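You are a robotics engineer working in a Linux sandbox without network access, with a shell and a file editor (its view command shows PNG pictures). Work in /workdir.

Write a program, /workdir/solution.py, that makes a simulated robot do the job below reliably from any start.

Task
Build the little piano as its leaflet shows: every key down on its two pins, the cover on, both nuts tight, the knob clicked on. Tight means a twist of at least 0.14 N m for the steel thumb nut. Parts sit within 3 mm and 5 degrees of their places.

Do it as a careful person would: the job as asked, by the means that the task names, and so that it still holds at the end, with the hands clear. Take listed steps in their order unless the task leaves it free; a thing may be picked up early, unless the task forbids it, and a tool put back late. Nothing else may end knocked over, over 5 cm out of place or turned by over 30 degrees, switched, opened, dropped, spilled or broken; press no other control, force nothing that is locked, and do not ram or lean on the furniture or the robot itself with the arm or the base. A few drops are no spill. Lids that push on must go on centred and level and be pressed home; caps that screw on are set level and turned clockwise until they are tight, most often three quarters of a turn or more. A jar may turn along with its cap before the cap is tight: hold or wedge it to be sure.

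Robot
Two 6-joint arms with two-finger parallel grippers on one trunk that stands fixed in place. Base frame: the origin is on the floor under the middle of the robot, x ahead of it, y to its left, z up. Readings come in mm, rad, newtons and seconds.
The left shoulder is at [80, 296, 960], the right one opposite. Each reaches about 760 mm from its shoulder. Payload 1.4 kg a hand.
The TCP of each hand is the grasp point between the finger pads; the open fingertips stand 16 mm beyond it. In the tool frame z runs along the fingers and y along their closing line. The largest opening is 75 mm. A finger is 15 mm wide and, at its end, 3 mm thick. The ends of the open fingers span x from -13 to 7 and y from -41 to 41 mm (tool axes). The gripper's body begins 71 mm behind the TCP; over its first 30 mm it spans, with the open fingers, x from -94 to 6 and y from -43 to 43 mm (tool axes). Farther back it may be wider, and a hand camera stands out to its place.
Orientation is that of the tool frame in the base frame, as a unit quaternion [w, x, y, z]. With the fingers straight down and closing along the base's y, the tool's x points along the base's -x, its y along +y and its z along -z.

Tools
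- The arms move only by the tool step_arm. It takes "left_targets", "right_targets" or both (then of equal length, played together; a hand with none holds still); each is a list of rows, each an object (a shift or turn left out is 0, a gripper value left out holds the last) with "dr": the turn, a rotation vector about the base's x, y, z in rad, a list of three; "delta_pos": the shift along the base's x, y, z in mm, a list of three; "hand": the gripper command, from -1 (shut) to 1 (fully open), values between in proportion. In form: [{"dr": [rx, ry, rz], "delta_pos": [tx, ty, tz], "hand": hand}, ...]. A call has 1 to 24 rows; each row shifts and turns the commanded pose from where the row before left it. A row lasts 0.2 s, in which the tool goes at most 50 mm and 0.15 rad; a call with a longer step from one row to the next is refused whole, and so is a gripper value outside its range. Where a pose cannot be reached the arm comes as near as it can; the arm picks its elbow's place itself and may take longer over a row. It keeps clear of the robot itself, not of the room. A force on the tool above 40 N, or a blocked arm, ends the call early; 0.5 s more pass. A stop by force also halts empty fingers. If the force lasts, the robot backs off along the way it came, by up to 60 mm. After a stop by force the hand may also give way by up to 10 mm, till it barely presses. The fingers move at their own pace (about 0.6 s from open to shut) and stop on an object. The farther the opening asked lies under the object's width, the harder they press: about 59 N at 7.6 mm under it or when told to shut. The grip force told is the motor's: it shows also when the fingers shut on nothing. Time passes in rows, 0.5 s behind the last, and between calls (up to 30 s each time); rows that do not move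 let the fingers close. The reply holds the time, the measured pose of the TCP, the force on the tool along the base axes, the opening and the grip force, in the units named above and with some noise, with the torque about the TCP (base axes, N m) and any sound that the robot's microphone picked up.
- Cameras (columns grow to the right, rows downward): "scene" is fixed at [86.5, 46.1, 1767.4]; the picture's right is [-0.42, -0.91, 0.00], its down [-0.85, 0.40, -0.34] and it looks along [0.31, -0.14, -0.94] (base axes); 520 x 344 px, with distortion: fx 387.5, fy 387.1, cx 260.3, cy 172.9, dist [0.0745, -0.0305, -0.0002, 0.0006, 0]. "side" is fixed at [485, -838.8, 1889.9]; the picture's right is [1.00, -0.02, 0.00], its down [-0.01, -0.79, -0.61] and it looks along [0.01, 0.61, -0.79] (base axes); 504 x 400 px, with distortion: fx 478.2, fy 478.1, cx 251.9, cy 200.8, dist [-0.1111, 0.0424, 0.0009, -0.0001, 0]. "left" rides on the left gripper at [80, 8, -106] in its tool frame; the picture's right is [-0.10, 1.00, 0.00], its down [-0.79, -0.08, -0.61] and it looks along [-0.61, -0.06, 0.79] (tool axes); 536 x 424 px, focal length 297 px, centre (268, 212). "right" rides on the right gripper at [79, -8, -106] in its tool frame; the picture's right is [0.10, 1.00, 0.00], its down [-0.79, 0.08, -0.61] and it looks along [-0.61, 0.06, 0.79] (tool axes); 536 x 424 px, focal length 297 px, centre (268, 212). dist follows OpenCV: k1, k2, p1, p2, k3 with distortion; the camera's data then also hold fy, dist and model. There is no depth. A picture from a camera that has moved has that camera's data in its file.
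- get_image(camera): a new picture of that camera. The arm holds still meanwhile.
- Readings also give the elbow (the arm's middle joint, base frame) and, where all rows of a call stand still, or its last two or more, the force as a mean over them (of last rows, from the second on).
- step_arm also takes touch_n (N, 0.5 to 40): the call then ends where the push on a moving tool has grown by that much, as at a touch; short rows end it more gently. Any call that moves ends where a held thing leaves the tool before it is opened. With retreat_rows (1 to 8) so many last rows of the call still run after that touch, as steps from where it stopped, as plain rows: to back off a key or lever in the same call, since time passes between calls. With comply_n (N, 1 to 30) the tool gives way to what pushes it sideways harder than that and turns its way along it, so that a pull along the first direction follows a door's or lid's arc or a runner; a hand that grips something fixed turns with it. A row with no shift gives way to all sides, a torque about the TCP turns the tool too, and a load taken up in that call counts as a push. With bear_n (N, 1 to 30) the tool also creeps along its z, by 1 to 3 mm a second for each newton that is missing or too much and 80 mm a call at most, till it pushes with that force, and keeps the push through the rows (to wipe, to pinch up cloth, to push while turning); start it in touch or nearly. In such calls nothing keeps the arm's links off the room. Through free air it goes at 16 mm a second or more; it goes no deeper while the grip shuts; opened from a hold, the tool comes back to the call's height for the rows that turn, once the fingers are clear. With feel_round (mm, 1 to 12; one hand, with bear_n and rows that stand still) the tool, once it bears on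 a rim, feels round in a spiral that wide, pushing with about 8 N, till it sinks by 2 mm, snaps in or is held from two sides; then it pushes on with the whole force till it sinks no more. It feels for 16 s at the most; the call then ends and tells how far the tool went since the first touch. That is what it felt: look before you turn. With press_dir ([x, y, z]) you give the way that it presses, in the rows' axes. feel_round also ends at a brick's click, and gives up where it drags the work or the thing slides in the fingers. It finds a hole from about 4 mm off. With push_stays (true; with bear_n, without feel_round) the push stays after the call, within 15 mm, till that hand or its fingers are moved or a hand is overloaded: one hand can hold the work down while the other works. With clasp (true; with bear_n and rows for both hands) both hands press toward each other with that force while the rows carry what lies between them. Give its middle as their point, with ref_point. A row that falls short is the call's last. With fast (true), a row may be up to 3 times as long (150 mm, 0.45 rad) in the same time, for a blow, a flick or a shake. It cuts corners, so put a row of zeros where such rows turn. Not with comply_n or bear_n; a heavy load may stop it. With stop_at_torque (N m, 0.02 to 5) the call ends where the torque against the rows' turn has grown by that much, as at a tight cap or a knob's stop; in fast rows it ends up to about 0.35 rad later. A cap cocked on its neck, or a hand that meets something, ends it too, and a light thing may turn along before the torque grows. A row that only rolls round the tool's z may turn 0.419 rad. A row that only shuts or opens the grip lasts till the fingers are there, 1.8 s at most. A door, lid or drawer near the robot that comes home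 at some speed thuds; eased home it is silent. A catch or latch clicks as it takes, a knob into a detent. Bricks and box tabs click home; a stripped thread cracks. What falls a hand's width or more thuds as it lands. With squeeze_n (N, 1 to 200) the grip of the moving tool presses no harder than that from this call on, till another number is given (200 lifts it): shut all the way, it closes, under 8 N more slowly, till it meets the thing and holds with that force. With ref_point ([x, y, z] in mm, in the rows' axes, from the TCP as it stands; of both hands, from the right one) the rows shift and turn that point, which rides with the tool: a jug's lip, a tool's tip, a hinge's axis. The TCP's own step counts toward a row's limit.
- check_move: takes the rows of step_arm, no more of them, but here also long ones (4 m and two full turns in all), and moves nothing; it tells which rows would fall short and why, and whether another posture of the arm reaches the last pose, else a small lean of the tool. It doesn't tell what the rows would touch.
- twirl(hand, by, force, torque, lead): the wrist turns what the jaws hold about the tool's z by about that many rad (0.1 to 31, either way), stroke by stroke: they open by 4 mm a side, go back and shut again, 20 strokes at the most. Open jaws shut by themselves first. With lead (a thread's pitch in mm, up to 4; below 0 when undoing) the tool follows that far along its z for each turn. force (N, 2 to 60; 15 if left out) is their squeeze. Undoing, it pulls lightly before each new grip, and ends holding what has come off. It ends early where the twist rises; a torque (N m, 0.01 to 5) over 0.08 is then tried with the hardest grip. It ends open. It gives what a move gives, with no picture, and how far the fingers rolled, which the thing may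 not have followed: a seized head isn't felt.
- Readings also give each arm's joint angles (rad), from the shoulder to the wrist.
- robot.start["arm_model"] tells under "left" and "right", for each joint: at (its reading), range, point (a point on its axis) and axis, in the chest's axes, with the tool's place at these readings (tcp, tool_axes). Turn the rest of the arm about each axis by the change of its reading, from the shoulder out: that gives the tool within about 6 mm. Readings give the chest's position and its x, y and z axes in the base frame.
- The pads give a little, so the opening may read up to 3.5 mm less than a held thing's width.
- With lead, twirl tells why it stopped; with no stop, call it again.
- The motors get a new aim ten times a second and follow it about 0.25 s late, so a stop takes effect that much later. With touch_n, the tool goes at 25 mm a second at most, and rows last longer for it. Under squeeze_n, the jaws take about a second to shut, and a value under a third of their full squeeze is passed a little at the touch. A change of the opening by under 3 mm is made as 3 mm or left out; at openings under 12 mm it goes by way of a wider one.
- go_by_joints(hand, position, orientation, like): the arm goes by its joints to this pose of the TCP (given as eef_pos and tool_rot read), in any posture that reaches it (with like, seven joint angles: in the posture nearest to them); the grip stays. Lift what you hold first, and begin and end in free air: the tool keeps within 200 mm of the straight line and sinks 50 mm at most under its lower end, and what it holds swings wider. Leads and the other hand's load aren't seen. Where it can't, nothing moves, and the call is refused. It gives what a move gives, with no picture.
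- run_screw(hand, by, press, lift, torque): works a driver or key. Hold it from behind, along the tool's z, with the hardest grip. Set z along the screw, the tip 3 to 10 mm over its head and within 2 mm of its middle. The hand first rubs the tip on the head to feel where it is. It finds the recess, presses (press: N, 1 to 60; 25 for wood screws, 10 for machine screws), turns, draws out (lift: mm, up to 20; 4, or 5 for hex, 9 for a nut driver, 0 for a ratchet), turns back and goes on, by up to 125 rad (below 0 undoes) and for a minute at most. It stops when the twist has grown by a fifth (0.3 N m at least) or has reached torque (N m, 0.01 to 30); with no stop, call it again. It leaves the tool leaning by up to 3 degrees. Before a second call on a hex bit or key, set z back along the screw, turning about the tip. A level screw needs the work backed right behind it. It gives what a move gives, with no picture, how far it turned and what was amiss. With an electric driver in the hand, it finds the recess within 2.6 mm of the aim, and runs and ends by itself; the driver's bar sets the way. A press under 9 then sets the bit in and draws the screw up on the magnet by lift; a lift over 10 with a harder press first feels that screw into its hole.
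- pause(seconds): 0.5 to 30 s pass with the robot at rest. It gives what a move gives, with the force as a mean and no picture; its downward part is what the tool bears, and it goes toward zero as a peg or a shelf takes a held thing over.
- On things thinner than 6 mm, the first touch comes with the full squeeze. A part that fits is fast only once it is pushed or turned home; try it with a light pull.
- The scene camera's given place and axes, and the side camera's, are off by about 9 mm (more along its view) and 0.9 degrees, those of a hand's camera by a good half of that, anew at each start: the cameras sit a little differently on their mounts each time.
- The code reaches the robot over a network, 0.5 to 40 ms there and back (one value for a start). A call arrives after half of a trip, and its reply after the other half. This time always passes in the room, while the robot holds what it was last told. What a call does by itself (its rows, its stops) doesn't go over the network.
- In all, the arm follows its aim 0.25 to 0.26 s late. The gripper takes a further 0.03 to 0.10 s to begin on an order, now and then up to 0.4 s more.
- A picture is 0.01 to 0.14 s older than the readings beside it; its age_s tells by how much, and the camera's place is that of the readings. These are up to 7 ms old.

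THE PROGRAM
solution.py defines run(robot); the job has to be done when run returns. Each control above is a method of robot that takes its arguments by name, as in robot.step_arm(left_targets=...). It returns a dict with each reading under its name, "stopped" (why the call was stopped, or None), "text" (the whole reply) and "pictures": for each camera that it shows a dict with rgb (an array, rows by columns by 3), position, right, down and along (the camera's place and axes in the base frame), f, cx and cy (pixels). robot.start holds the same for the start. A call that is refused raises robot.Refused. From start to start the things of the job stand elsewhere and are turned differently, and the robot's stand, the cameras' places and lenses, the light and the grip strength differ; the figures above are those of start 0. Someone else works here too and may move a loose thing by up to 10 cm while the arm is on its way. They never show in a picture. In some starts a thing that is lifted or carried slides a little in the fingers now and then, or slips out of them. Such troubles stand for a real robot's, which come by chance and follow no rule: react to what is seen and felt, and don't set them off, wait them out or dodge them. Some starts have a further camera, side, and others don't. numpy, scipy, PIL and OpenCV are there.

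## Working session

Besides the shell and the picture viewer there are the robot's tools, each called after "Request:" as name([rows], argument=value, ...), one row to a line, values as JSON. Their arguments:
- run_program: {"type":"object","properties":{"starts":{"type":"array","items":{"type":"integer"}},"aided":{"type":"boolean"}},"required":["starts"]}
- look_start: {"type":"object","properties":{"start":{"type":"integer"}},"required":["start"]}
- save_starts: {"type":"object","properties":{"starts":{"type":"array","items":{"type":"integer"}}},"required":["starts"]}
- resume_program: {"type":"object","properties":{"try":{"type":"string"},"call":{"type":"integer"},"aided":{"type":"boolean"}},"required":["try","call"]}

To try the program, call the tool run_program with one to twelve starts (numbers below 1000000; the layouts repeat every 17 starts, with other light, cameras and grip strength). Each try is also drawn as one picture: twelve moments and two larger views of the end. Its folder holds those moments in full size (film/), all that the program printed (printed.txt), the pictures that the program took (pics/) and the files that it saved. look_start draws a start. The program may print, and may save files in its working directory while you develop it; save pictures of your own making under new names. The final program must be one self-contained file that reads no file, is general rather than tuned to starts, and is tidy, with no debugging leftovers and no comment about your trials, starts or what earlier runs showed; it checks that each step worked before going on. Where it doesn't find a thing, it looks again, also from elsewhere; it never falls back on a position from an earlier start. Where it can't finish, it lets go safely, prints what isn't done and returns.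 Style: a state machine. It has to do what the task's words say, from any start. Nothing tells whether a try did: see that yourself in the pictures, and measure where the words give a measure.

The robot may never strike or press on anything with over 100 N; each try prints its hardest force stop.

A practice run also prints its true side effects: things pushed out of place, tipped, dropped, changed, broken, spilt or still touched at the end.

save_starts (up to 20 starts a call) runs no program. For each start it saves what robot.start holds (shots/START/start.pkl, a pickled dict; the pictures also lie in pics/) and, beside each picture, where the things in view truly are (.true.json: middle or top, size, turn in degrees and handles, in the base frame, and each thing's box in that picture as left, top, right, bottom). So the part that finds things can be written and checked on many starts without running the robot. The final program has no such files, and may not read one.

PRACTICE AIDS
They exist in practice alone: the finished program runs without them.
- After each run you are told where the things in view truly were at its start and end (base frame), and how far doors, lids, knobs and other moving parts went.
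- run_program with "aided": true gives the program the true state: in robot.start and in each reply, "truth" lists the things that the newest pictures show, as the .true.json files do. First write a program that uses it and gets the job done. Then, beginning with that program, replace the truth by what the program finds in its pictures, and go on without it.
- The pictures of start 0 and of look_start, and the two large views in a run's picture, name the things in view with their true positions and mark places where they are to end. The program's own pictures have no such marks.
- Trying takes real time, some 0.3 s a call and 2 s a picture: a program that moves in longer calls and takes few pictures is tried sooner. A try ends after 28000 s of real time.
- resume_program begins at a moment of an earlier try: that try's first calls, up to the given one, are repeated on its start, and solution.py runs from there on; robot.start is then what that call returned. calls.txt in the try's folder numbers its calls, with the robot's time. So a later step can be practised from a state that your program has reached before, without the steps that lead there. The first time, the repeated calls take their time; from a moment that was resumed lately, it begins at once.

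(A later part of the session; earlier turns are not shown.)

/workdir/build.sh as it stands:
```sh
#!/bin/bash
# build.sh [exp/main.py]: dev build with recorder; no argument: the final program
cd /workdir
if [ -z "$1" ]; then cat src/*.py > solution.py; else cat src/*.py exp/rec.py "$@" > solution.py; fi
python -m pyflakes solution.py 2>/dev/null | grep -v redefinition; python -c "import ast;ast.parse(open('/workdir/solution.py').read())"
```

```bash
cd /workdir && cat src/e_arm.py src/f_world.py
```

```text
# --------------------------------------------------------------------------
# An arm: true poses in, rows for step_arm out
# --------------------------------------------------------------------------
OPEN, SHUT = 75.0, 4.0
ROW_SHIFT, ROW_TURN = 45.0, 0.14
FULL_SQUEEZE = 200


class Trouble(Exception):
    """A step did not work."""


class Lost(Trouble):
    def __init__(self, thing):
        super().__init__(f"the {thing.shape.name} is not where it was")
        self.thing = thing


class Dropped(Trouble):
    def __init__(self, thing):
        super().__init__(f"the {thing.shape.name} slipped out of the fingers")
        self.thing = thing


def tool_spheres(width):
    """Centres and radii that fill the fingers, the gripper's body and the camera."""
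    spheres = []
    for z, count in ((14, 3), (9, 4), (3, 5), (-5, 5), (-15, 5), (-32, 4), (-55, 3)):
        thickness = np.interp(-z, -FINGER[4:7, 2], FINGER[4:7, 1])
        for x in np.linspace(6, max(-7 - 0.9 * max(12 - z, 0), -80), count):
            spheres += [(x, side * (width / 2 + y), z, 0) for side in (1, -1) for y in (0, thickness)]
    spheres += [(x, y, -86, 16) for x in (-80, -44, -8) for y in (-40, 0, 40)]
    return np.array(spheres + [(-44, 0, -130, 38), (80, 0, -108, 22), (40, 0, -112, 12)], float)


class Arm:
    def __init__(self, robot, belief, side):
        self.robot, self.side = robot, side
        self.model = ArmModel(belief, robot.start, side)
        self.kinematics = self.model.kinematics
        self.lens = Lens(robot.start["pictures"][side])
        self.stance = Stance(self.kinematics.inverse(read_pose(robot.start, side)), np.zeros(6))
        self.sounds = ""
        self.read(robot.start)
        self.aim, self.free_lead = self.stance.q, -1.0
        self.held, self.held_width, self.seat_yaw = None, 0.0, 0.0

    @property
    def tool(self):
        return self.model.tool(self.stance)

    @property
    def camera(self):
        return self.tool @ self.model.mount()

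    def read(self, reply):
        q = self.kinematics.inverse(read_pose(reply, self.side))
        self.stance = Stance(q, np.clip(self.stance.play + (q - self.stance.q) / (0.15 * DEG), -1, 1))
        self.width = reply[self.side + "_width"]
        self.force = np.array(reply.get(self.side + "_mean force", reply[self.side + "_wrist_force"]))
        self.torque = np.array(reply[self.side + "_wrist_torque"])
        self.sounds += str(reply.get("heard") or "")
        self.reply = reply

    def take(self, thing, grip):
        self.held, self.held_width, self.seat_yaw, self.sounds = thing, self.width, 0.0, ""
        thing.holder, thing.grip, thing.carrier = self, grip, None

    def load(self):
        return carry(self.held.grip, self.held.shape.rim()) if self.held else ()

    def spheres(self, q, width, load=()):
        """The hand, points of its load and the wrist as spheres where a stack of readings puts them."""
        local = np.vstack([tool_spheres(width), np.c_[np.reshape(load, (-1, 3)), np.zeros(len(load))]])
        frames = self.kinematics.frames(q)
        hand = carry(frames[6], local[:, :3])
        wrist = [frames[3][:, :3, 3], frames[5][:, :3, 3], (frames[4] @ (45, 0, 0, 1))[:, :3]]
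        return np.concatenate([hand, np.stack(wrist, 1)], 1), np.r_[local[:, 3], 50, 45, 42]

    def rows_through(self, angles):
        """Rows from the aim through the given joint angles, none of them too long."""
        rows, last = [], self.aim
        for q in angles:
            for count in itertools.count(1):
                poses = self.kinematics.forward(np.linspace(last, q, count + 1))
                steps = [(b[:3, 3] - a[:3, 3], rot_log(b[:3, :3] @ a[:3, :3].T)) for a, b in zip(poses, poses[1:])]
                if all(np.linalg.norm(s) < ROW_SHIFT and np.linalg.norm(r) < ROW_TURN for s, r in steps):
                    break
            rows += [{"delta_pos": s.tolist(), "dr": r.tolist()} for s, r in steps]
            last = q
        return rows

    def play(self, angles, width=None, rest=0, **options):
        """Runs through joint angles, then rests for some rows; False if it was cut short."""
        rows = self.rows_through(angles) + [{"delta_pos": [0, 0, 0]} for _ in range(rest)]
        if width is not None:
            rows[0]["hand"] = float(np.clip(2 * width / OPEN - 1, -1, 1))
        height, fall = self.tool[2, 3], -sum(row["delta_pos"][2] for row in rows)
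        for first in range(0, len(rows), 24):
            self.read(self.robot.step_arm(**{self.side + "_targets": rows[first:first + 24]}, **options))
            cut_short = self.reply["stopped"] or "short" in self.reply["text"] or "reach" in self.reply["text"]
            if cut_short:
                self.read(self.robot.pause(seconds=0.5))
                self.aim = self.stance.q
            if self.held and self.width < self.held_width - 4:
                self.aim = self.stance.q
                raise Dropped(self.held)
            if cut_short:
                return False
        self.aim = angles[-1] if len(angles) else self.aim
        if fall > 1 and height - self.tool[2, 3] > min(0.7 * fall, 8):
            self.free_lead = min(self.lead[2], -1.0)
        return True

    def set_width(self, width, **options):
        return self.play([], width, rest=2, **options)

    def line_to(self, goal, step, start=None):
        """Joint angles along the straight line to a true pose, about step mm apart."""
        start = self.tool if start is None else start
        shift, spin = goal[:3, 3] - start[:3, 3], rot_log(goal[:3, :3] @ start[:3, :3].T)
        count = max(1, math.ceil((np.linalg.norm(shift) + 150 * np.linalg.norm(spin)) / step))
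        shares = np.arange(1, count + 1) / count
        poses = pose(start[:3, 3] + shares[:, None] * shift, [rot_exp(s * spin) @ start[:3, :3] for s in shares])
        side = self.stance.play
        for _ in range(2):
            angles, _ = self.model.angles_for(poses, side)
            side = np.clip(self.stance.play + (angles - self.stance.q) / (0.3 * DEG), -1, 1)
        return list(angles)

    def move(self, goal, step=15.0, **options):
        return self.play(self.line_to(goal, step), **options)

    def rise(self, height, step=5.0):
        """Goes straight up, and on by what the soft joints left out."""
        goal = shifted(self.tool, height * UP)
        for extra in (6, 0, 0):
            if not self.glide(shifted(goal, extra * UP), step, rest=2) or (goal - self.tool)[2, 3] < 6:
                break

    def glide(self, goal, step=2.0, **options):
        """Moves to a true pose, the aim keeping its lead over the arm."""
        lead = self.aim - self.stance.q
        return self.play([q + lead for q in self.line_to(goal, step)], **{"rest": 1, **options})

    def sway(self, shifts, spins=None, about=None, **options):
        """Leads the aim through shifts and turns (about a point), each counted from where it is now."""
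        aim = self.kinematics.forward(self.aim)
        spins = np.zeros_like(shifts) if spins is None else spins
        turns = np.array([rot_exp(spin) for spin in spins])
        lever = NOWHERE if about is None else self.tool[:3, 3] - about
        aims = pose(aim[:3, 3] + shifts + turns @ lever - lever, turns @ aim[:3, :3])
        return self.play(list(self.kinematics.inverse(aims)), **{"rest": 1, **options})

    def nudge(self, shift, spin=NOWHERE, about=None, **options):
        return self.sway(np.array([shift], float), [spin], about, **options)

    def orbit(self, radius):
        """Stirs the aim round in a spiral, out to the radius and back."""
        angles = np.arange(1, 23) * 0.85
        radii = radius * np.minimum(np.linspace(0.45, 1.1, 22), np.linspace(7, 0, 22))
        return self.sway(radii[:, None] * turn(2, angles)[:, :, 0])

    def rock(self, about, angle):
        """Turns the aim to and fro about an upright axis."""
        angles = angle * np.sin(np.linspace(0, 2 * math.pi, 13)[1:])
        return self.sway(np.zeros((12, 3)), angles[:, None] * UP, about)

    def give(self, force):
        """How far under the tool the aim must lie for the soft joints to press with a force."""
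        reach = np.linalg.norm((self.tool[:3, 3] - self.kinematics.base)[:2])
        return force * max(reach, 380) ** 2 / 88000

    @property
    def lead(self):
        """How far the aim lies beyond the tool."""
        aim, tool = self.kinematics.forward(np.array([self.aim, self.stance.q]))
        return (aim - tool)[:3, 3]

    @property
    def pressing(self):
        """How much farther the aim lies under the tool than it does when the tool sinks freely."""
        return self.free_lead - self.lead[2]

    def descend(self, goal, engaged=0.0):
        """Sinks to a true pose in small steps, steering down to `engaged` mm over it; False if held up."""
        for count in range(45):
            error = (goal - self.tool)[:3, 3]
            free = -error[2] - engaged
            if error[2] > -0.7 or self.pressing > 6:
                break
            fall = np.clip((free if free > 0 else -error[2]) / 4, 1.3, 4)
            if 0 < free < 4 and np.linalg.norm(error[:2]) > 0.6 and count < 25:
                fall = 0.4
            gain = 0.5 if free > -0.5 else 0.0
            self.nudge(np.r_[gain * error[:2], -fall], 0.4 * gain * rot_log(goal[:3, :3] @ self.tool[:3, :3].T))
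        return (self.tool - goal)[2, 3] < 1.5

    def relax(self):
        """Takes the aim back to where the tool is, so that it presses on nothing."""
        self.play([self.stance.q], rest=1)


# --------------------------------------------------------------------------
# The bench: what is known of it, looking at it, and moving over it
# --------------------------------------------------------------------------
STOCK = {KEY_C: 2, KEY_D: 3, KEY_E: 2, KEY_TOP: 1, BLACK: 5, COVER: 1, NUT: 2, KNOB: 1}
TRAVEL_HEIGHT = TABLE + 100
# The room round the robot's beam and shoulders that the arms keep out of.
TRUNK = Shape("trunk", [(-120, -432, 772, 166, 432, 852), (-120, 234, 850, 110, 366, 1000),
                        (-120, -366, 850, 110, -234, 1000)])


def box_distance(points, boxes):
    excess = np.maximum(boxes[:, 0] - points[..., None, :], points[..., None, :] - boxes[:, 1])
    return (np.linalg.norm(np.maximum(excess, 0), axis=-1) + np.minimum(excess.max(-1), 0)).min(-1)


def gaps_to(solids, centres, radii):
    """For each row of spheres, the least gap (up to 40 mm) to any of the solids."""
    gaps = np.full(len(centres), 40.0)
    for shape, at in solids:
        low, high = shape.boxes[:, 0].min(0), shape.boxes[:, 1].max(0)
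        local = carry(inv(at), centres)
        rows, columns = np.nonzero((np.abs(local - (low + high) / 2) - (high - low) / 2).max(-1) < radii + 40)
        np.minimum.at(gaps, rows, box_distance(local[rows, columns], shape.boxes) - radii[columns])
    return gaps


class Bench:
    def __init__(self, robot):
        self.robot, self.belief = robot, Belief()
        self.arms = [Arm(robot, self.belief, side) for side in ("left", "right")]
        self.case, self.leaflet, self.parts, self.hints, self.marks = None, None, [], [], []
        self.fixed_cameras = [name for name in ("scene", "side") if name in robot.start["pictures"]]
        self.scene, self.scene_error = None, np.eye(4)
        self.shots, self.rng = [], np.random.default_rng(0)

    @property
    def things(self):
        return [self.case] + self.parts

    def solids(self, without=()):
        return [(t.shape, t.pose) for t in self.things if t and t not in without]

    def fixtures(self):
        return [] if self.leaflet is None else [(LEAFLET, self.scene_error @ self.leaflet)]

    def clearance(self, arm, tools, width, solids=(), load=()):
        """For true tool poses: joint room, the gap to the fixtures and the gap to the solids."""
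        q, room = arm.model.angles_for(tools)
        wide, near = np.full(len(tools), -1.0), np.full(len(tools), -1.0)
        within = room > 0
        as_read, radii = arm.spheres(q[within], width, load)
        centres = carry(tools[within] @ inv(arm.kinematics.forward(q[within])), as_read)
        over_table = (centres[..., 2] - radii - TABLE)[:, radii > 0].min(1)
        wide[within] = np.min([over_table, gaps_to([(TRUNK, np.eye(4))], as_read, radii),
                               gaps_to(self.fixtures() + [(TRUNK, pose((-10, 0, 0)))], centres, radii)], 0)
        near[within] = gaps_to(solids, centres, radii)
        return room, wide, near

    # ---- moving ----------------------------------------------------------
    def park(self, arm):
        heading = 0.45 if arm.side == "left" else -0.45
        spot = arm.kinematics.base + turn(2, heading) @ (250, 0, 40)
        if np.linalg.norm(arm.tool[:3, 3] - spot) > 30:
            self.fly(arm, pose(spot, tool_turn(heading, 12 * DEG)))

    def travel(self, arm, goal, width=None):
        for other in self.arms:
            if other is not arm:
                self.park(other)
        self.fly(arm, goal, width)

    def lifted(self, arm, tool, height):
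        """Joint angles straight over a pose, as near to the height as the arm reaches."""
        heights = np.linspace(0, max(height - tool[2, 3], 0), 6)
        q, room = arm.model.angles_for(np.array([shifted(tool, h * UP) for h in heights]))
        return q[:max(1, np.argmin(np.r_[np.minimum.accumulate(room[1:]) > 0.02, False]) + 1)]

    def fly(self, arm, goal, width=None):
        """Goes up, over to the goal by the clearest of a few routes, and down to it."""
        up, down = self.lifted(arm, arm.tool, TRAVEL_HEIGHT), self.lifted(arm, goal, TRAVEL_HEIGHT)
        if np.linalg.norm(pose_twist(inv(arm.tool) @ goal) * [1, 1, 1, 150, 150, 150]) < 25:
            up, down = up[:1], down[:1]
        drawn_in = [self.drawn_in(arm, q) for q in (up[-1], down[-1])]
        best = None
        for k, via in enumerate(([], drawn_in[:1], drawn_in[1:], drawn_in)):
            route = self.route(arm, [up[-1]] + via + [down[-1]])
            tools = arm.model.tool(Stance(route, 0.0))
            room, wide, near = self.clearance(arm, tools, arm.width, self.solids([arm.held]), arm.load())
            merit = min(min(wide.min(), near.min() + 10), 20) - 2 * k
            if best is None or merit > best[0]:
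                best = merit, route
            if merit >= 20 - 2 * k:
                break
        path = list(up[2::2]) + list(best[1]) + list(down[::-1][1:])
        if not arm.play(path, width, rest=2):
            raise Trouble(f"the {arm.side} arm was stopped on its way")
        if arm.model.tool(Stance(down[-1], 0.0))[2, 3] > goal[2, 3] + 12:
            arm.aim = arm.aim + 0.6 * (arm.stance.q - arm.aim)

    @staticmethod
    def drawn_in(arm, q):
        home = arm.kinematics.inverse(pose(arm.kinematics.base + (340, 0, -20), tool_turn(0)))
        return np.r_[np.clip(q[0], -1.0, 1.0), home[1:5], q[5]]

    @staticmethod
    def route(arm, stops):
        """Eased joint angles through the stops that never sag under the lower end."""
        path = [stops[0]]
        for a, b in zip(stops, stops[1:]):
            ends = arm.kinematics.forward(np.array([a, b]))
            count = math.ceil(max(np.linalg.norm(ends[0, :3, 3] - ends[1, :3, 3]) / 26, np.abs(b - a).max() / 0.09, 1))
            shares = np.linspace(0, 1, count + 1)[1:, None]
            q = a + shares ** 2 * (3 - 2 * shares) * (b - a)
            poses = arm.kinematics.forward(q)
            poses[:, 2, 3] = np.maximum(poses[:, 2, 3], ends[:, 2, 3].min())
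            raised = arm.kinematics.inverse(poses)
            path += list(np.where(arm.kinematics.room(raised)[:, None] > 0, raised, q))

    # ---- looking ---------------------------------------------------------
    def photograph(self, arm, fingers=True):
        view = View(self.robot.get_image(camera=arm.side)["pictures"][arm.side])
        view.mask_gripper(arm.model.mount(), arm.width, 2 if fingers else 8, fingers)
        arm.model.begin_picture(arm.stance)
        if self.shots is not None:
            self.shots.append((arm.model, arm.stance, []))
        return view

    def hiding(self, camera, without=()):
        return [(shape, inv(camera) @ at) for shape, at in self.solids(without) + self.fixtures()]

    def note(self, arm, thing, fit):
        self.belief.absorb(*sighting_equation(arm.model, arm.stance, thing, fit))
        if self.shots is not None:
            self.shots[-1][2].append((thing, fit))

    def sight(self, arm, view, thing, shift=0.7, angle=0.7 * DEG):
        """Fits a thing near where it is believed to be; None if it is hardly in view."""
        expected, rows = sighting_rows(arm.model, arm.stance, thing)
        others = self.hiding(arm.camera, [thing])
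        if np.linalg.norm(carry(expected, thing.shape.middle)) > (650 if thing is self.case else 420):
            return None
        samples, share = view.visible(thing.shape, expected, others)
        if len(samples) < 16 if thing is self.case or thing.carrier else share < 0.45:
            return None
        spread = 1.5 * rows @ self.belief.cov @ rows.T + flat_spread(thing.shape, shift, angle)
        return view.fit(thing.shape, expected, spread, others)

    def look(self, arm, view=None):
        """Takes a picture and updates all that lies in it; returns it and who was confirmed."""
        view, seen, eye = view or self.photograph(arm), [], arm.camera[:3, 3]
        lying = sorted((t for t in self.parts if t.loose), key=lambda t: np.linalg.norm(t.middle - eye))
        for thing in [self.case] + self.marks + lying:
            placed = thing.carrier or thing
            fit, enough = self.sight(arm, view, thing), 0.55 if thing is self.case else 0.62
            if fit and trust(fit) < enough + 0.06 and fit.seen > 0.12 and not thing.carrier:
                wider = self.sight(arm, view, thing, 4, 4 * DEG)
                fit = wider if wider and trust(wider) > trust(fit) + 0.1 else fit
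            if fit and trust(fit) > enough:
                if thing.shape in WHITES and thing.loose and thing.sightings < 3 and fit.seen > 0.8:
                    fit = self.identify(arm, view, thing, fit)
                surprise = self.belief.surprise(*sighting_equation(arm.model, arm.stance, thing, fit))
                if surprise > 30 and placed not in seen:
                    gap = pose_twist(inv(thing.pose) @ arm.camera @ fit.pose)
                    placed.doubt(np.linalg.norm(gap[:2]), abs(gap[5]))
                self.note(arm, thing, fit)
                placed.sightings, placed.misses = placed.sightings + 1, 0
                seen += {thing, placed}
            elif fit and (fit.seen > 0.7 or thing is self.case and trust(fit) < 0.3):
                thing.misses += 1
        return view, seen

    def unsettle(self):
        """Forgets where within their play the seated parts stand."""
        for mark in self.marks:
            mark.sit(self.case, mark.seat)

    def identify(self, arm, view, key, fit):
        """Tries the other kinds of white key, also end for end, and keeps what fits best."""
        half_turn = pose(2 * key.shape.middle, turn(2, math.pi))
        others, best = self.hiding(arm.camera, [key]), (merit(fit) + 0.03, key.shape, fit)
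        for shape, at in itertools.product(WHITES, (fit.pose, fit.pose @ half_turn)):
            rival = view.fit(shape, at, flat_spread(shape, 1, 0.5 * DEG) + spread_of(0.3, 0.002), others)
            if rival and merit(rival) > best[0]:
                best = merit(rival), shape, rival
        if best[2] is not fit:
            key.shape, key.sightings = best[1], 0
            key.lay(arm.camera @ best[2].pose, 10, 10 * DEG)
        return best[2]

    def discover(self, arm, view):
        """Adds the unknown parts that lie in the picture; those seen in part become hints."""
        self.parts = [t for t in self.parts if not t.loose or t.misses < 2]
        motion = arm.model.camera_motion(arm.stance)
        spread = motion @ self.belief.cov @ motion.T
        for shapes, tries in ((WHITES, 28), ((BLACK,), 10), ((COVER,), 4), ((NUT,), 6), ((KNOB,), 4)):
            if not set(shapes) & set(self.missing()):
                continue
            for shape, fit in view.candidates(shapes, arm.camera, spread, self.hiding(arm.camera), tries):
                at = arm.camera @ fit.pose
                points = carry(at, [shape.middle] + [(x, y, 0) for _, (x, y, _) in shape.tints])
                taken = any(covers(s, place, p, 0) for s, place in self.solids() + self.fixtures() for p in points)
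                if taken or fit.seen < 0.3 or trust(fit) < 0.6:
                    continue
                near = np.linalg.norm(points[0] - arm.camera[:3, 3]) < 400
                if trust(fit) > 0.68 and fit.seen > 0.8 and fit.holes > 0.25 and near:
                    self.parts.append(Thing(self.belief, shape, at))
                    self.note(arm, self.parts[-1], fit)
                elif trust(fit) > 0.66 or shape is COVER:
                    self.hints.append((shape, at))

    def missing(self):
        known = [t.shape for t in self.parts if t.sightings or not t.loose]
        return [shape for shape, count in STOCK.items() if known.count(shape) < count]

    def find_case(self):
        """Finds the case, and the first time also the leaflet, with a fixed camera."""
        for arm in self.arms:
            self.park(arm)
        for name in self.fixed_cameras:
            picture = self.robot.get_image(camera=name)["pictures"][name]
            view, camera = View(picture), camera_pose(picture)
            seated = [t for t in self.parts if t.carrier]
            case = view.locate(CASE, camera, table_spots((450, 0), 550, 6), [(t.shape, t.seat) for t in seated])
            if case is not None and self.leaflet is None:
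                self.leaflet = view.locate(LEAFLET, camera, table_spots(case[:2, 3], 420, 8), (), case[:3, 3])
                self.scene = view.tint("wood"), Lens(picture), camera
            if case is not None and self.leaflet is not None:
                self.case = Thing(self.belief, CASE, self.scene_error @ case, (15, 15, 0.03))
                for thing in seated:
                    thing.carrier = self.case
                return case
        raise Trouble("the case and its leaflet are not in sight")

    def on_table(self, points):
        """Which points the fixed camera does not show as the wood of the floor or of other furniture."""
        wood, lens, camera = self.scene
        local = carry(inv(self.scene_error @ camera), points)
        return ~(wood[lens.pixels(lens.project(local))] & lens.shows(local))

    def viewpoints(self, arm, around, heights, count=4000):
        """Clear, reachable poses at random around a point."""
        spots = np.c_[around[:2] + self.rng.uniform(-300, 300, (count, 2)), TABLE + self.rng.uniform(*heights, count)]
        heading = np.arctan2(*(spots - arm.kinematics.base)[:, 1::-1].T)
        yaw, pitch, roll = self.rng.uniform((-1.7, -0.6, -0.4), (1.7, 0.7, 0.4), (count, 3)).T
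        tools = pose(spots, tool_turn(heading + yaw, pitch, roll))
        ahead = carry(inv(self.fixtures()[0][1]), spots)[:, 1] < -30
        tools = tools[(arm.model.angles_for(tools)[1] > 0.15) & (np.abs(heading) < 1.35) & ahead][:700]
        return tools[self.clearance(arm, tools, OPEN)[1] > 39]

    @staticmethod
    def in_view(arm, tools, points, width):
        """For each tool pose, how finely (px per mm) the camera shows each point; 0 if not."""
        lens, cameras = copy.copy(arm.lens), tools @ arm.model.mount()
        lens.mask_gripper(arm.model.mount(), width, 12)
        local = (points - cameras[:, None, :3, 3]) @ cameras[:, :3, :3]
        distance = np.linalg.norm(local, axis=-1)
        steepness = (cameras[:, None, 2, 3] - points[:, 2]) / distance
        return lens.shows(local) * steepness * lens.focal / distance

    def views_of_case(self, arm, heights, width, finest=1.5):
        """Poses from which the arm's camera shows the case, and how well."""
        marks = carry(self.case.pose, [(x, y, 15) for x in np.linspace(-122, 108, 5) for y in (-6, 35, 80, 128)])
        tools = self.viewpoints(arm, self.case.middle, heights)
        return tools, np.minimum(self.in_view(arm, tools, marks, width), finest).mean(1)

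    def check_case(self):
        """Looks at the case from the best pose of either arm."""
        options = [(detail / (2 if arm.held else 1), arm, tool) for arm in self.arms
                   for tool, detail in zip(*self.views_of_case(arm, (110, 200), arm.width))]
        _, arm, tool = max(options, key=lambda option: option[0])
        self.travel(arm, tool)
        if self.case not in self.look(arm)[1]:
            raise Lost(self.case)

    def calibrate(self, arm):
        """Learns the arm's true build from views of the case and of its own fingers."""
        model, belief, good = arm.model, self.belief, 0
        for _ in range(14):
            width = OPEN if good < 4 else SHUT
            heights, finest = ((140, 220), 0.9) if good < 2 else ((100, 200), 1.5)
            tools, detail = self.views_of_case(arm, heights, width, finest)
            if len(tools) == 0 or detail.max() < 0.15:
                break
            order = np.argsort(-detail)[:8 if good < 2 else 70]
            self.travel(arm, max(tools[order[detail[order] > 0.5 * detail.max()]], key=lambda t: self.news(arm, t)), width)
            view = self.photograph(arm, fingers=False)
            to_tool = adjoint(model.mount())
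            spread = belief.cov[np.ix_(model.mounting, model.mounting)] + spread_of(1, 0.005)
            fit = view.fit(finger_shape(arm.width), inv(model.mount()), to_tool @ spread @ to_tool.T)
            if width == OPEN and fit and fit.support > 0.6:
                self.note(arm, None, fit)
            view.mask_gripper(model.mount(), arm.width)
            good += self.case in self.look(arm, view)[1]
            replay(belief, self.shots)
            if good == 7:
                break
            if self.case.misses >= 2:
                self.find_case()
        return good >= 4

    def news(self, arm, tool):
        """How uncertain the camera's place is at a pose, and so how much a picture there tells."""
        _, rows = sighting_rows(arm.model, Stance(arm.model.angles_for(tool)[0], np.zeros(6)), self.case)
        return np.linalg.slogdet(rows @ self.belief.cov @ rows.T + spread_of(0.3, 0.003))[1]

    def survey(self, centre, reach=330.0, views=30):
        """Looks over the table, around the centre first, till no part is missing."""
        cells = table_spots(self.case.middle[:2], 560, 35)
        cells = np.c_[cells, np.full(len(cells), TABLE)]
        ahead = carry(inv(self.fixtures()[0][1]), cells)[:, 1]
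        cells = cells[(cells[:, 0] > 140) & (ahead < 90) & (ahead > -560)]
        cells = cells[[not covers(CASE, self.case.pose, cell, 0) for cell in cells]]
        weight = np.exp(-(np.linalg.norm(cells - centre, axis=1) / reach) ** 2) + 0.02
        weight *= np.where(self.on_table(cells), 1, 0.05)
        patches = cells[:, None] + [(0, 0, 0), (25, 25, 0), (25, -25, 0), (-25, 25, 0), (-25, -25, 0)]
        arm, hinted = None, [np.zeros(3)]
        for _ in range(views):
            missing = self.missing()
            if not missing:
                break
            hints = [(t.shape, t.pose) for t in self.parts if t.loose and not t.sightings] + self.hints
            for shape, at in hints:
                points = carry(at, np.vstack([shape.middle, shape.outline(12)]))
                if np.linalg.norm(hinted - points[0], axis=1).min() > 25:
                    hinted.append(points[0])
                    patches, weight = np.concatenate([patches, points[None]]), np.r_[weight, 12 if shape in missing else 2]
            self.hints, options = [], []
            for one in self.arms:
                around = patches[self.rng.choice(len(weight), p=weight ** 2 / (weight ** 2).sum()), 0]
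                tools = self.viewpoints(one, around, (80, 210))
                detail = self.in_view(one, tools, patches.reshape(-1, 3), SHUT).reshape(len(tools), len(patches), 5)
                gains = np.clip(2.5 * (detail.mean(2) - 0.5), 0, 1) * (detail > 0).all(2)
                options += [(gain @ weight * (1.3 if one is arm else 1), one, tool, gain) for tool, gain in zip(tools, gains)]
            if options:
                _, arm, tool, gain = max(options, key=lambda option: option[0])
                self.travel(arm, tool, SHUT)
                self.discover(arm, self.look(arm)[0])
                weight *= 1 - 0.85 * gain
        return not self.missing()
```

```bash
cd /workdir && sed -i 's/^SKIP=.*/SKIP=(55,56,57,62)/' exp/go.py && ./build.sh exp/go.py && cat src/g_plan.py && cat exp/rec.py
```

```text
# --------------------------------------------------------------------------
# The leaflet's steps, the ways to hold each part, and which of them will do
# --------------------------------------------------------------------------
# A part meets its pins, stud or shaft `catch` mm over its seat and is let go `drop` mm over it.
Step = namedtuple("Step", "shape seat catch drop")
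STEPS = (
    [Step(shape, pose((x, PIN_ROW, BOARD)), PIN_TOP - BOARD, 9.0)
     for shape, x in zip((KEY_C, KEY_D, KEY_E, KEY_C, KEY_D, KEY_D, KEY_E, KEY_TOP), WHITE_X)]
    + [Step(BLACK, pose((x, PIN_ROW, BOARD)), PIN_TOP - BOARD, 8.0) for x in BLACK_X]
    + [Step(COVER, pose((0, STUDS[0][1], TOWER - 11)), STUD_TOP - TOWER, 5.0)]
    + [Step(NUT, pose((*stud, TOWER + 3)), STUD_TOP - TOWER - 3, 7.5) for stud in STUDS]
    + [Step(KNOB, pose((*SHAFT, CHEEK + 1)), SHAFT_TOP - CHEEK - 1, 0.7)])

# A grip is the tool's pose in the thing's frame as the fingers shut, and once they have turned
# the thing square. Only an exact one serves to seat a part.
GRIP = np.dtype([("pose", float, (4, 4)), ("square", float, (4, 4)),
                 ("width", float), ("cost", float), ("exact", bool)])
PITCHES = {-15: 0.6, 0: 0.2, 12: 0.0, 24: 0.1, 35: 0.5, 45: 1.5}
ROUND_PITCHES = {-28: 1.5, -15: 0.6, 0: 0.0, 15: 0.2, 30: 0.5, 45: 1.5}
ALONG_X, ALONG_Y = (0, 180), (90, -90)
PLAY_TO_PICK, PLAY_TO_SEAT = 14.0, 7.0
SPINS = np.array([0, 40, -40, 80, -80]) * DEG


def grips_at(place, width, headings, cost=0.0, pitches=PITCHES, exact=40, roll=0):
    """Grips with the fingertips at a place; up to the pitch `exact` they serve to seat the part."""
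    grips = []
    for heading, (pitch, dislike), side in itertools.product(headings, pitches.items(), {roll, -roll}):
        rotation = tool_turn(heading * DEG, pitch * DEG)
        lowest = (FINGER[2:4] * (1, 0, 1) @ rotation[2]).min()
        pad = rotation @ (0, 0, 9) * (1, 1, 0)
        square = pose(place - pad - lowest * UP, rotation)
        centre = place + 3 * UP
        rolled = pose(centre, tool_turn(heading * DEG, pitch * DEG, side * DEG) @ rotation.T) @ shifted(square, -centre)
        grips.append((rolled, square, width, cost + dislike, abs(pitch) <= exact and not roll))
    return np.array(grips, GRIP)


def white_grips(shape):
    left, right = shape.boxes[1, :, 0]
    return [grips_at(((left + right) / 2, -42, 5), right - left, ALONG_Y),
            grips_at((0, -84, 5), 20, ALONG_Y, 0.7),
            grips_at(((left + right) / 2, 11, 4), right - left, ALONG_Y, 1.2, exact=-1),
            grips_at((0, -92, 4), 20, [90], 1.2, {48: 2.0}),
            grips_at(((left + right) / 2, 12, 4), right - left, [-90], 1.2, {48: 2.0}),
            grips_at(((left + right) / 2, -42, 6.5), right - left, ALONG_Y, 2.0, roll=14)]


def white_hooks(shape):
    left, right = shape.boxes[1, :, 0]
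    middle = (left + right) / 2
    return [(0, -100, 0, -1), (middle, 20, 0, 1), (0, -88, 0, 0), (middle, 4, 0, 0), (10, -88, 1, 0), (-10, -88, -1, 0),
            (right, -40, 1, 0), (left, -40, -1, 0), (right, 8, 1, 0), (left, 8, -1, 0)]


def round_hooks(radius):
    return [(0, 0, 0, 0)] + [(*(radius * out), *out) for out in turn(2, np.arange(0, 360, 20) * DEG)[:, :2, 0]]


GRIPS = {shape: np.concatenate(grips) for shape, grips in {
    **{shape: white_grips(shape) for shape in WHITES},
    BLACK: [grips_at((0, -38, 6), 10.2, ALONG_Y), grips_at((0, -54, 6), 10.2, ALONG_Y, 0.5),
            grips_at((0, 10, 4), 10.2, ALONG_Y, 0.8, exact=-1),
            grips_at((0, -40, 7), 10.2, ALONG_Y, 1.5, roll=15), grips_at((0, -40, 10), 10.2, ALONG_Y, 2.5, roll=28)],
    COVER: [grips_at((x, 0, 6), 50, ALONG_X, abs(x) / 80, exact=40 if abs(x) < 70 else -1)
            for x in (-95, -62, -21, 10, 62, 95)],
    NUT: [grips_at((0, 0, 4), 20.6, [0], pitches=ROUND_PITCHES, exact=0)],
    KNOB: [grips_at((0, 0, 4), 22, [0], pitches=ROUND_PITCHES, exact=15)],
    CASE: [grips_at((x, y, z), width, ALONG_Y, cost)
           for x, width in ((-103.6, 36.8), (96.6, 22.8)) for y, z, cost in ((88, 28.5, 0), (6, 15, 0))]
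    + [grips_at((x, 103, 28.5), 50, ALONG_X, 0.3) for x in (-110, 96)]
    + [grips_at((x, 125.35, 28), 5.3, ALONG_X, 0.5) for x in (-60, 60)]
    + [grips_at((*stud, 44), 20.6, ALONG_Y, 3.0) for stud in STUDS],
}.items()}

# Where shut fingertips slide a part: x, y and the outward normal of its edge; with none they rub on its top.
HOOKS = {**{shape: white_hooks(shape) for shape in WHITES},
         BLACK: [(0, -63, 0, -1), (0, 20, 0, 1), (0, 4, 0, 0), (5.1, 10, 1, 0), (-5.1, 10, -1, 0)],
         COVER: [(x, 25 * side, 0, side) for x in (-97, -50, 0, 50, 97) for side in (1, -1)]
         + [(107, 0, 1, 0), (-107, 0, -1, 0)] + [(x, -5, 0, 0) for x in (-76, 0, 76)],
         NUT: round_hooks(10.5), KNOB: round_hooks(11)}
# How the fingers stand there: whereto they tilt, counted from the arm's heading, by how much, and their spin.
TOUCH_TURNS = np.array([(swing, tilt, spin) for tilt in (-50, -35, -20, 0, 20, 35, 44, 51, 57)
                        for swing in ((0, 30, -30, 60, -60) if tilt < 0 else (0,))
                        for spin in (0, 45, -45, 70, -70, 90, -90)]) * DEG

# A way to hold a thing: an arm, the tool's pose in the thing's frame, and the number of the grip.
Hold = namedtuple("Hold", "arm pose number")


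class Planner:
    def __init__(self, bench):
        self.bench, self.arms, self.hooked = bench, bench.arms, []
        corners = np.vstack([carry(t.pose, t.shape.outline(5)) for t in bench.things])
        self.area = ConvexHull(corners[:, :2]).equations

    @staticmethod
    def tools(arm, shape, at, phase="pose", spins=SPINS):
        """Tool poses by pose, grip and, for a round thing, by how it is taken to be turned."""
        at = np.reshape(at, (-1, 1, 4, 4))
        if not shape.turns:
            heading = np.arctan2(*(at[:, 0, :2, 3] - arm.kinematics.base[:2]).T[::-1])
            at = pose(at[..., :3, 3], turn(2, heading[:, None] + spins))
        return at[:, None] @ GRIPS[shape][phase][:, None]

    @staticmethod
    def strain(arm, tools, least=0.05):
        """A cost for poses, and those over them, that leave the joints little room."""
        room = np.minimum(*(arm.model.angles_for(shifted(tools, h * UP))[1] for h in (0, 40)))
        return np.where(room > least, 0.12 / np.maximum(room, least), np.inf)

    def costs(self, arm, shape, at, solids, play, phase="pose", spins=SPINS):
        """The cost of each grip on a thing among solids, and the tool pose for it."""
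        tools, grips = self.tools(arm, shape, at, phase, spins)[0], GRIPS[shape]
        costs = self.strain(arm, tools)
        for width in np.unique(grips["width"]):
            which = np.isfinite(costs) & (grips["width"] == width)[:, None]
            if which.any():
                _, wide, near = self.bench.clearance(arm, tools[which], min(width + play, OPEN), solids)
                costs[which] += np.where((wide > 6) & (near > 0.7), 1 / np.maximum(near, 1) + 4 / np.maximum(wide, 6), np.inf)
        costs += 0.01 * np.arange(costs.shape[1])
        return costs.min(1) + grips["cost"], tools[np.arange(len(tools)), costs.argmin(1)]

    def pick_costs(self, arm, thing, at=None, phase="pose"):
        solids = self.bench.solids([] if thing is self.bench.case else [thing])
        costs, tools = self.costs(arm, thing.shape, thing.pose if at is None else at, solids, PLAY_TO_PICK, phase)
        for hold in thing.failed_holds if at is None else ():
            if hold.arm is arm and hold.number is not None:
                costs += 2.5 * (GRIPS[thing.shape]["pose"][:, :3, 2] @ GRIPS[thing.shape]["pose"][hold.number, :3, 2] > 0.99)
        return costs, tools

    def seat_costs(self, arm, step, case=None):
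        case = self.bench.case.pose if case is None else case
        before = STEPS[:[s is step for s in STEPS].index(True)]
        solids = [(CASE, case)] + [(s.shape, case @ s.seat) for s in before]
        costs, tools = self.costs(arm, step.shape, case @ shifted(step.seat, step.drop * UP), solids, PLAY_TO_SEAT,
                                  spins=SPINS[:3] if step.shape is NUT else SPINS)
        return np.where(GRIPS[step.shape]["exact"], costs, np.inf), tools

    def can_seat(self, step, case=None):
        return any(np.isfinite(self.seat_costs(arm, step, case)[0]).any() for arm in self.arms)

    def direct(self, step, things):
        """The cheapest thing and hold that go straight to the seat, or None."""
        best = np.inf, None
        for arm in self.arms:
            seating = self.seat_costs(arm, step)[0]
            for thing in things if np.isfinite(seating).any() else ():
                costs, tools = self.pick_costs(arm, thing)
                k = np.argmin(costs + 2 * seating)
                if costs[k] + 2 * seating[k] < best[0]:
                    hold = Hold(arm, inv(thing.pose) @ tools[k], k)
                    best = costs[k] + 2 * seating[k], (thing, hold)
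        return best[1]

    def inside(self, shape, poses, margin=0.0):
        """Which poses keep the shape on the patch of table where the kit lay."""
        return (carry(poses, shape.outline())[..., :2] @ self.area[:, :2].T + self.area[:, 2] < margin).all((1, 2))

    def in_the_way(self, thing, paths, margin):
        """For each path of the thing: which loose parts it would touch, and whether it is open at all."""
        others = [t for t in self.bench.parts if t.loose and t is not thing]
        walls = self.bench.fixtures() + [(t.shape, t.pose) for t in [self.bench.case] if t is not thing]
        touched = []
        for solid in [(t.shape, t.pose) for t in others] + walls:
            gaps = outline_gaps(thing.shape, paths, [solid])
            touched.append(gaps[:, 1:].min(1) < np.minimum(margin, gaps[:, 0] - 0.5))
        touched = np.array(touched).T
        return [list(itertools.compress(others, row)) for row in touched], ~touched[:, len(others):].any(1)

    def free_spots(self, thing, keep_off=()):
        """Poses on the table that are clear of all else, and what it costs to take the thing to each."""
        shape, rng = thing.shape, self.bench.rng
        middles = np.c_[rng.uniform((150, -650), (650, 650), (6000, 2)), np.full(6000, TABLE)]
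        spots = pose(middles, turn(2, rng.uniform(-math.pi, math.pi, 6000))) @ pose(-shape.middle)
        spots = spots[self.inside(shape, spots)]
        lying = [(t.shape, t.pose) for t in self.bench.things if t.loose and t is not thing]
        gaps = outline_gaps(shape, spots, lying + self.bench.fixtures() + list(keep_off))
        spots, gaps = spots[gaps > 12][:500], np.minimum(gaps[gaps > 12][:500], 40)
        return spots, 25 / gaps + np.linalg.norm(spots[:, :3, 3] - thing.pose[:3, 3], axis=1) / 400

    def resting_spot(self, arm):
        """A free spot where the arm can lay down what it holds, or None."""
        thing = arm.held
        spots, costs = self.free_spots(thing)
        tools = spots @ inv(thing.grip)
        _, wide, near = self.bench.clearance(arm, tools, min(arm.width + PLAY_TO_PICK, OPEN), self.bench.solids([thing]))
        costs = np.where((wide > 6) & (near > 3), costs + self.strain(arm, tools), np.inf)
        return spots[costs.argmin()] if np.isfinite(costs).any() else None

    def ferry(self, thing, step=None, keep_off=()):
        """A hold and a free spot to which it takes the thing, from where it best goes on to its seat."""
        shape, picks = thing.shape, [self.pick_costs(arm, thing) for arm in self.arms]
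        if not any(np.isfinite(costs).any() for costs, _ in picks):
            return None
        spots, total = self.free_spots(thing, keep_off)
        strains = [self.strain(arm, self.tools(arm, shape, spots, "square"), 0.12).min(2) for arm in self.arms]
        there = np.hstack([strain + costs for strain, (costs, _) in zip(strains, picks)]).min(1)
        wanted = [2 * self.seat_costs(arm, step)[0] if step else GRIPS[shape]["cost"] for arm in self.arms]
        onward = np.minimum(np.hstack([s + w for s, w in zip(strains, wanted)]).min(1), 20)
        total += there + onward - np.isfinite(np.hstack(strains)).mean(1)
        for i in np.argsort(total)[:min(40, np.isfinite(total).sum())]:
            layings = [self.pick_costs(arm, thing, spots[i], "square") for arm in self.arms]
            if onward[i] < 20 and min((costs + w).min() for (costs, _), w in zip(layings, wanted)) > onward[i] + 1.5:
                continue
            both = np.array([pick[0] + laying[0] for pick, laying in zip(picks, layings)])
            side, k = np.unravel_index(both.argmin(), both.shape)
            if np.isfinite(both[side, k]):
                hold = Hold(self.arms[side], inv(thing.pose) @ picks[side][1][k], k)
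                return hold, layings[side][1][k] @ inv(squared(shape, hold))
        return None

    def touch(self, arm, thing, hook):
        """The easiest hold of the shut fingertips at a hook: its cost, the hold, the point and the normal."""
        point = carry(thing.pose, (*hook[:2], thing.shape.boxes[0, 1, 2] - 4))
        normal, heading = thing.pose[:3, :2] @ hook[2:], math.atan2(*(point - arm.kinematics.base)[1::-1])
        swings, tilts, spins = TOUCH_TURNS.T
        rotations = turn(2, heading + swings) @ turn(1, -tilts) @ turn(2, spins - swings) @ FINGERS_DOWN
        tools = fingertips_at(point, rotations, normal)
        _, wide, near = self.bench.clearance(arm, tools, SHUT, self.bench.solids([thing]))
        costs = self.strain(arm, tools, 0.01) + tilts ** 2 + 0.2 * np.abs(spins) + 0.3 * np.abs(swings)
        costs[(wide < 4) | (near < 2)] = np.inf
        return costs.min(), Hold(arm, inv(thing.pose) @ tools[costs.argmin()], None), point, normal

    def remoteness(self, shape, poses):
        """How far a thing's middle and its nearest corner lie from the arms, and how deep by the trunk."""
        points = carry(poses, np.vstack([shape.middle, shape.outline()]))[..., :2]
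        far = np.array([np.linalg.norm(points - arm.kinematics.base[:2], axis=-1) for arm in self.arms])
        far = ((far[..., 0] + far[..., 1:].min(-1)) / 2).min(0)
        return np.maximum(far - 480, 0) + 2 * np.maximum(240 - points[:, 0, 0], 0)

    def fetch(self, thing):
        """For a part that no grip reaches: a hold at a hook and a pull, its path and the parts in the way."""
        best = np.inf, None
        for arm, hook in itertools.product(self.arms, HOOKS[thing.shape]):
            cost, hold, point, normal = self.touch(arm, thing, hook)
            if np.isinf(cost):
                continue
            if normal.any():
                ways = turn(2, np.array([0, 20, -20]) * DEG * thing.shape.turns) @ -normal
            else:
                ways = turn(2, np.arange(0, 360, 20) * DEG)[:, :, 0]
            pulls = np.concatenate([45 * ways, 80 * ways])
            paths, shifts = trails(thing, point, pulls), slides(thing, np.c_[pulls, 0 * pulls[:, 0]], 7)
            blockers, is_open = self.in_the_way(thing, np.concatenate([paths, shifts], 1), 8)
            tools = (shifts[:, 2::2] @ hold.pose).reshape(-1, 4, 4)
            _, wide, near = self.bench.clearance(arm, tools, SHUT, self.bench.solids([thing]))
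            is_open &= ((wide > 2) & (near > 4)).reshape(len(pulls), -1).all(1)
            onward = np.min([(self.strain(a, self.tools(a, thing.shape, paths[:, -1])).min(2)
                              + GRIPS[thing.shape]["cost"]).min(1) for a in self.arms], 0)
            gain = self.remoteness(thing.shape, thing.pose[None]) - self.remoteness(thing.shape, paths[:, -1])
            costs = min(cost, 3) + np.minimum(onward, 5) - gain / 15 + 6 * (gain < 5) + [1.5 * len(b) for b in blockers]
            costs += 4 * (not normal.any()) + 2 * sum(np.linalg.norm(point - p) < 8 for p in self.hooked)
            costs[~(is_open & self.inside(thing.shape, paths[:, -1], 25))] = np.inf
            i = costs.argmin()
            if costs[i] < best[0]:
                best = costs[i], (hold, point, pulls[i], paths[i], blockers[i])
        return best[1]

    def straightening(self, key):
        """A hold beside the front of a seated white key and the push that sets it straight, or None."""
        cost, hold, _, normal = min((self.touch(arm, key, (10, -88, 1, 0)) for arm in self.arms), key=lambda t: t[0])
        return (hold, -(8 + 88 * key.lean) * normal) if np.isfinite(cost) else None

    def case_move(self, needed, later):
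        """A short path for the case to where the needed steps, and most later ones, can be done; and the parts in its way."""
        case, shifts = self.bench.case, np.arange(-180, 181, 20)
        moves = np.array(list(itertools.product(shifts, shifts, [0], np.arange(-45, 46, 15) * DEG)))
        moves = moves[self.inside(CASE, slides(case, moves, 2)[:, 1], 15)]
        ends = slides(case, moves, 2)[:, 1]
        strain = np.array([self.seat_strain(step, ends) for step in needed + later])
        moves, strain = (a[np.isfinite(strain[:len(needed)]).all(0)] for a in (moves, strain.T))
        cost = np.linalg.norm(moves * (1, 1, 0, 130), axis=1) / 60 + 4 * np.minimum(strain, 1.5).max(1)
        cost += 4 * np.isinf(strain).sum(1)
        order = np.argsort(cost)[:250]
        paths = slides(case, moves[order], 7)
        blockers, is_open = self.in_the_way(case, paths, 15)
        cost = cost[order] + [1.5 * len(things) for things in blockers]
        for i in np.argsort(cost):
            if is_open[i] and all(self.can_seat(step, paths[i, -1]) for step in needed):
                return paths[i], blockers[i]
        return None

    def seat_strain(self, step, cases):
        """The least strain of seating a part, reach alone considered, for many poses of the case."""
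        grips = GRIPS[step.shape]
        return np.min([np.where(grips["exact"] & (grips["cost"] < 1), self.strain(
            arm, self.tools(arm, step.shape, cases @ step.seat, spins=SPINS[:3]), 0.12).min(2), np.inf).min(1) for arm in self.arms], 0)

    def case_hold(self, path):
        """The hold that takes the case farthest along a path, and the pose that it gets to."""
        case, best = self.bench.case, (np.inf, None)
        heading = unit(carry(path[-1], CASE.middle) - case.middle)
        for arm in self.arms:
            costs, tools = self.pick_costs(arm, case)
            for k in np.nonzero(np.isfinite(costs))[0]:
                hold = Hold(arm, inv(case.pose) @ tools[k], k)
                along = path @ hold.pose
                free = np.isfinite(self.strain(arm, along)) & (self.bench.clearance(arm, along, OPEN)[1] > 0)
                last = np.argmin(np.r_[free, False]) - 1
                lever = tools[k, :3, 3] - case.middle
                cost = costs[k] - last + abs(np.cross(lever, heading)[2]) / 80 - lever @ heading / 200
                if last > 0 and cost < best[0]:
                    best = cost, (hold, path[last])
        return best[1]


def squared(shape, hold):
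    """The tool's pose in the frame of a held thing, once the fingers have turned it square."""
    grip = GRIPS[shape][hold.number]
    return hold.pose @ inv(grip["pose"]) @ grip["square"]


def slides(thing, moves, count):
    """Paths on which a thing shifts, and turns about its middle, by each move (x, y, 0, yaw)."""
    moves = moves[:, None] * np.linspace(0, 1, count)[:, None]
    return pose(thing.middle + moves[..., :3], turn(2, moves[..., 3])) @ shifted(thing.pose, -thing.middle)


def trails(thing, point, pulls, count=7):
    """Paths on which a thing slides and swings as a point of it is led along each of the pulls."""
    lever, swing, paths = (point - thing.middle) * (1, 1, 0), np.zeros(len(pulls)), []
    inertia = (np.ptp(thing.shape.outline(), axis=0) ** 2).sum() / 12 + lever @ lever
    for share in np.linspace(0, 1, count):
        paths.append(pose(point + share * pulls, turn(2, swing)) @ shifted(thing.pose, -point))
        swing = swing + np.cross(turn(2, swing) @ lever, pulls)[:, 2] / inertia / (count - 1)
    return np.stack(paths, 1)


def outline_gaps(shape, poses, solids):
    """The least gap between the outline of a shape, at many poses, and those of the solids."""
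    def gaps(points, t, outline):
        return box_distance(carry(t, points)[..., :2], outline[None, ::2, :2]).min(-1)

    return np.min([np.minimum(gaps(shape.rim(15), inv(at) @ poses, solid.outline()),
                              gaps(solid.outline(), inv(poses) @ at, shape.outline())) for solid, at in solids], 0)


import pickle,time,traceback,sys,os,io
np.set_printoptions(suppress=True,linewidth=200,precision=2)
class Rec:
    def __init__(s,robot):
        s.base=0;s.r=robot;s.start=robot.start;s.Refused=robot.Refused;s.log=[('start',{},robot.start)];s.notes=[];s.t0=time.time();s.off=type(robot).__name__=='Off'
    def __getattr__(s,name):
        def call(**kw):
            try: o=getattr(s.r,name)(**kw)
            except s.Refused as e: s.log.append((name,kw,str(e)));raise
            s.log.append((name,kw,o))
            if o.get('stopped') and 'touch_n' not in kw: say('  stopped:',name,o['stopped'])
            return o
        return call
    def save(s):
        if not s.off: pickle.dump(s.log,open('log.pkl','wb'));open('notes.txt','w').write('\n'.join(s.notes))
REC=None
def say(*a,loud=False):
    f=io.StringIO();print(f'[{len(REC.log)-1+getattr(REC,"base",0)} {time.time()-REC.t0:.0f}s]',*[round(float(x),2) if isinstance(x,(float,np.floating)) else x for x in a],file=f,end='');REC.notes.append(f.getvalue())
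    if loud or REC.off: print(f.getvalue())
class _P(pickle.Pickler):
    def persistent_id(s,o):
        if isinstance(o,Rec): return 'robot'
        if isinstance(o,(Shape,type)):
            for k,v in globals().items():
                if v is o and (isinstance(o,Shape) or o.__module__==Rec.__module__): return k
class _U(pickle.Unpickler):
    def persistent_load(s,k): return REC if k=='robot' else globals()[k]
def checkpoint(b):
    if not REC.off: _P(open(f'ck{len(REC.log)-1}.pkl','wb')).dump(b)
    say('checkpoint')
def restore(f): return _U(open(f,'rb')).load()
def run(robot):
    global REC
    REC=Rec(robot)
    try: main(REC)
    except Exception as e:
        if REC.off: raise
        print(traceback.format_exc()[-900:])
    finally: REC.save()
```

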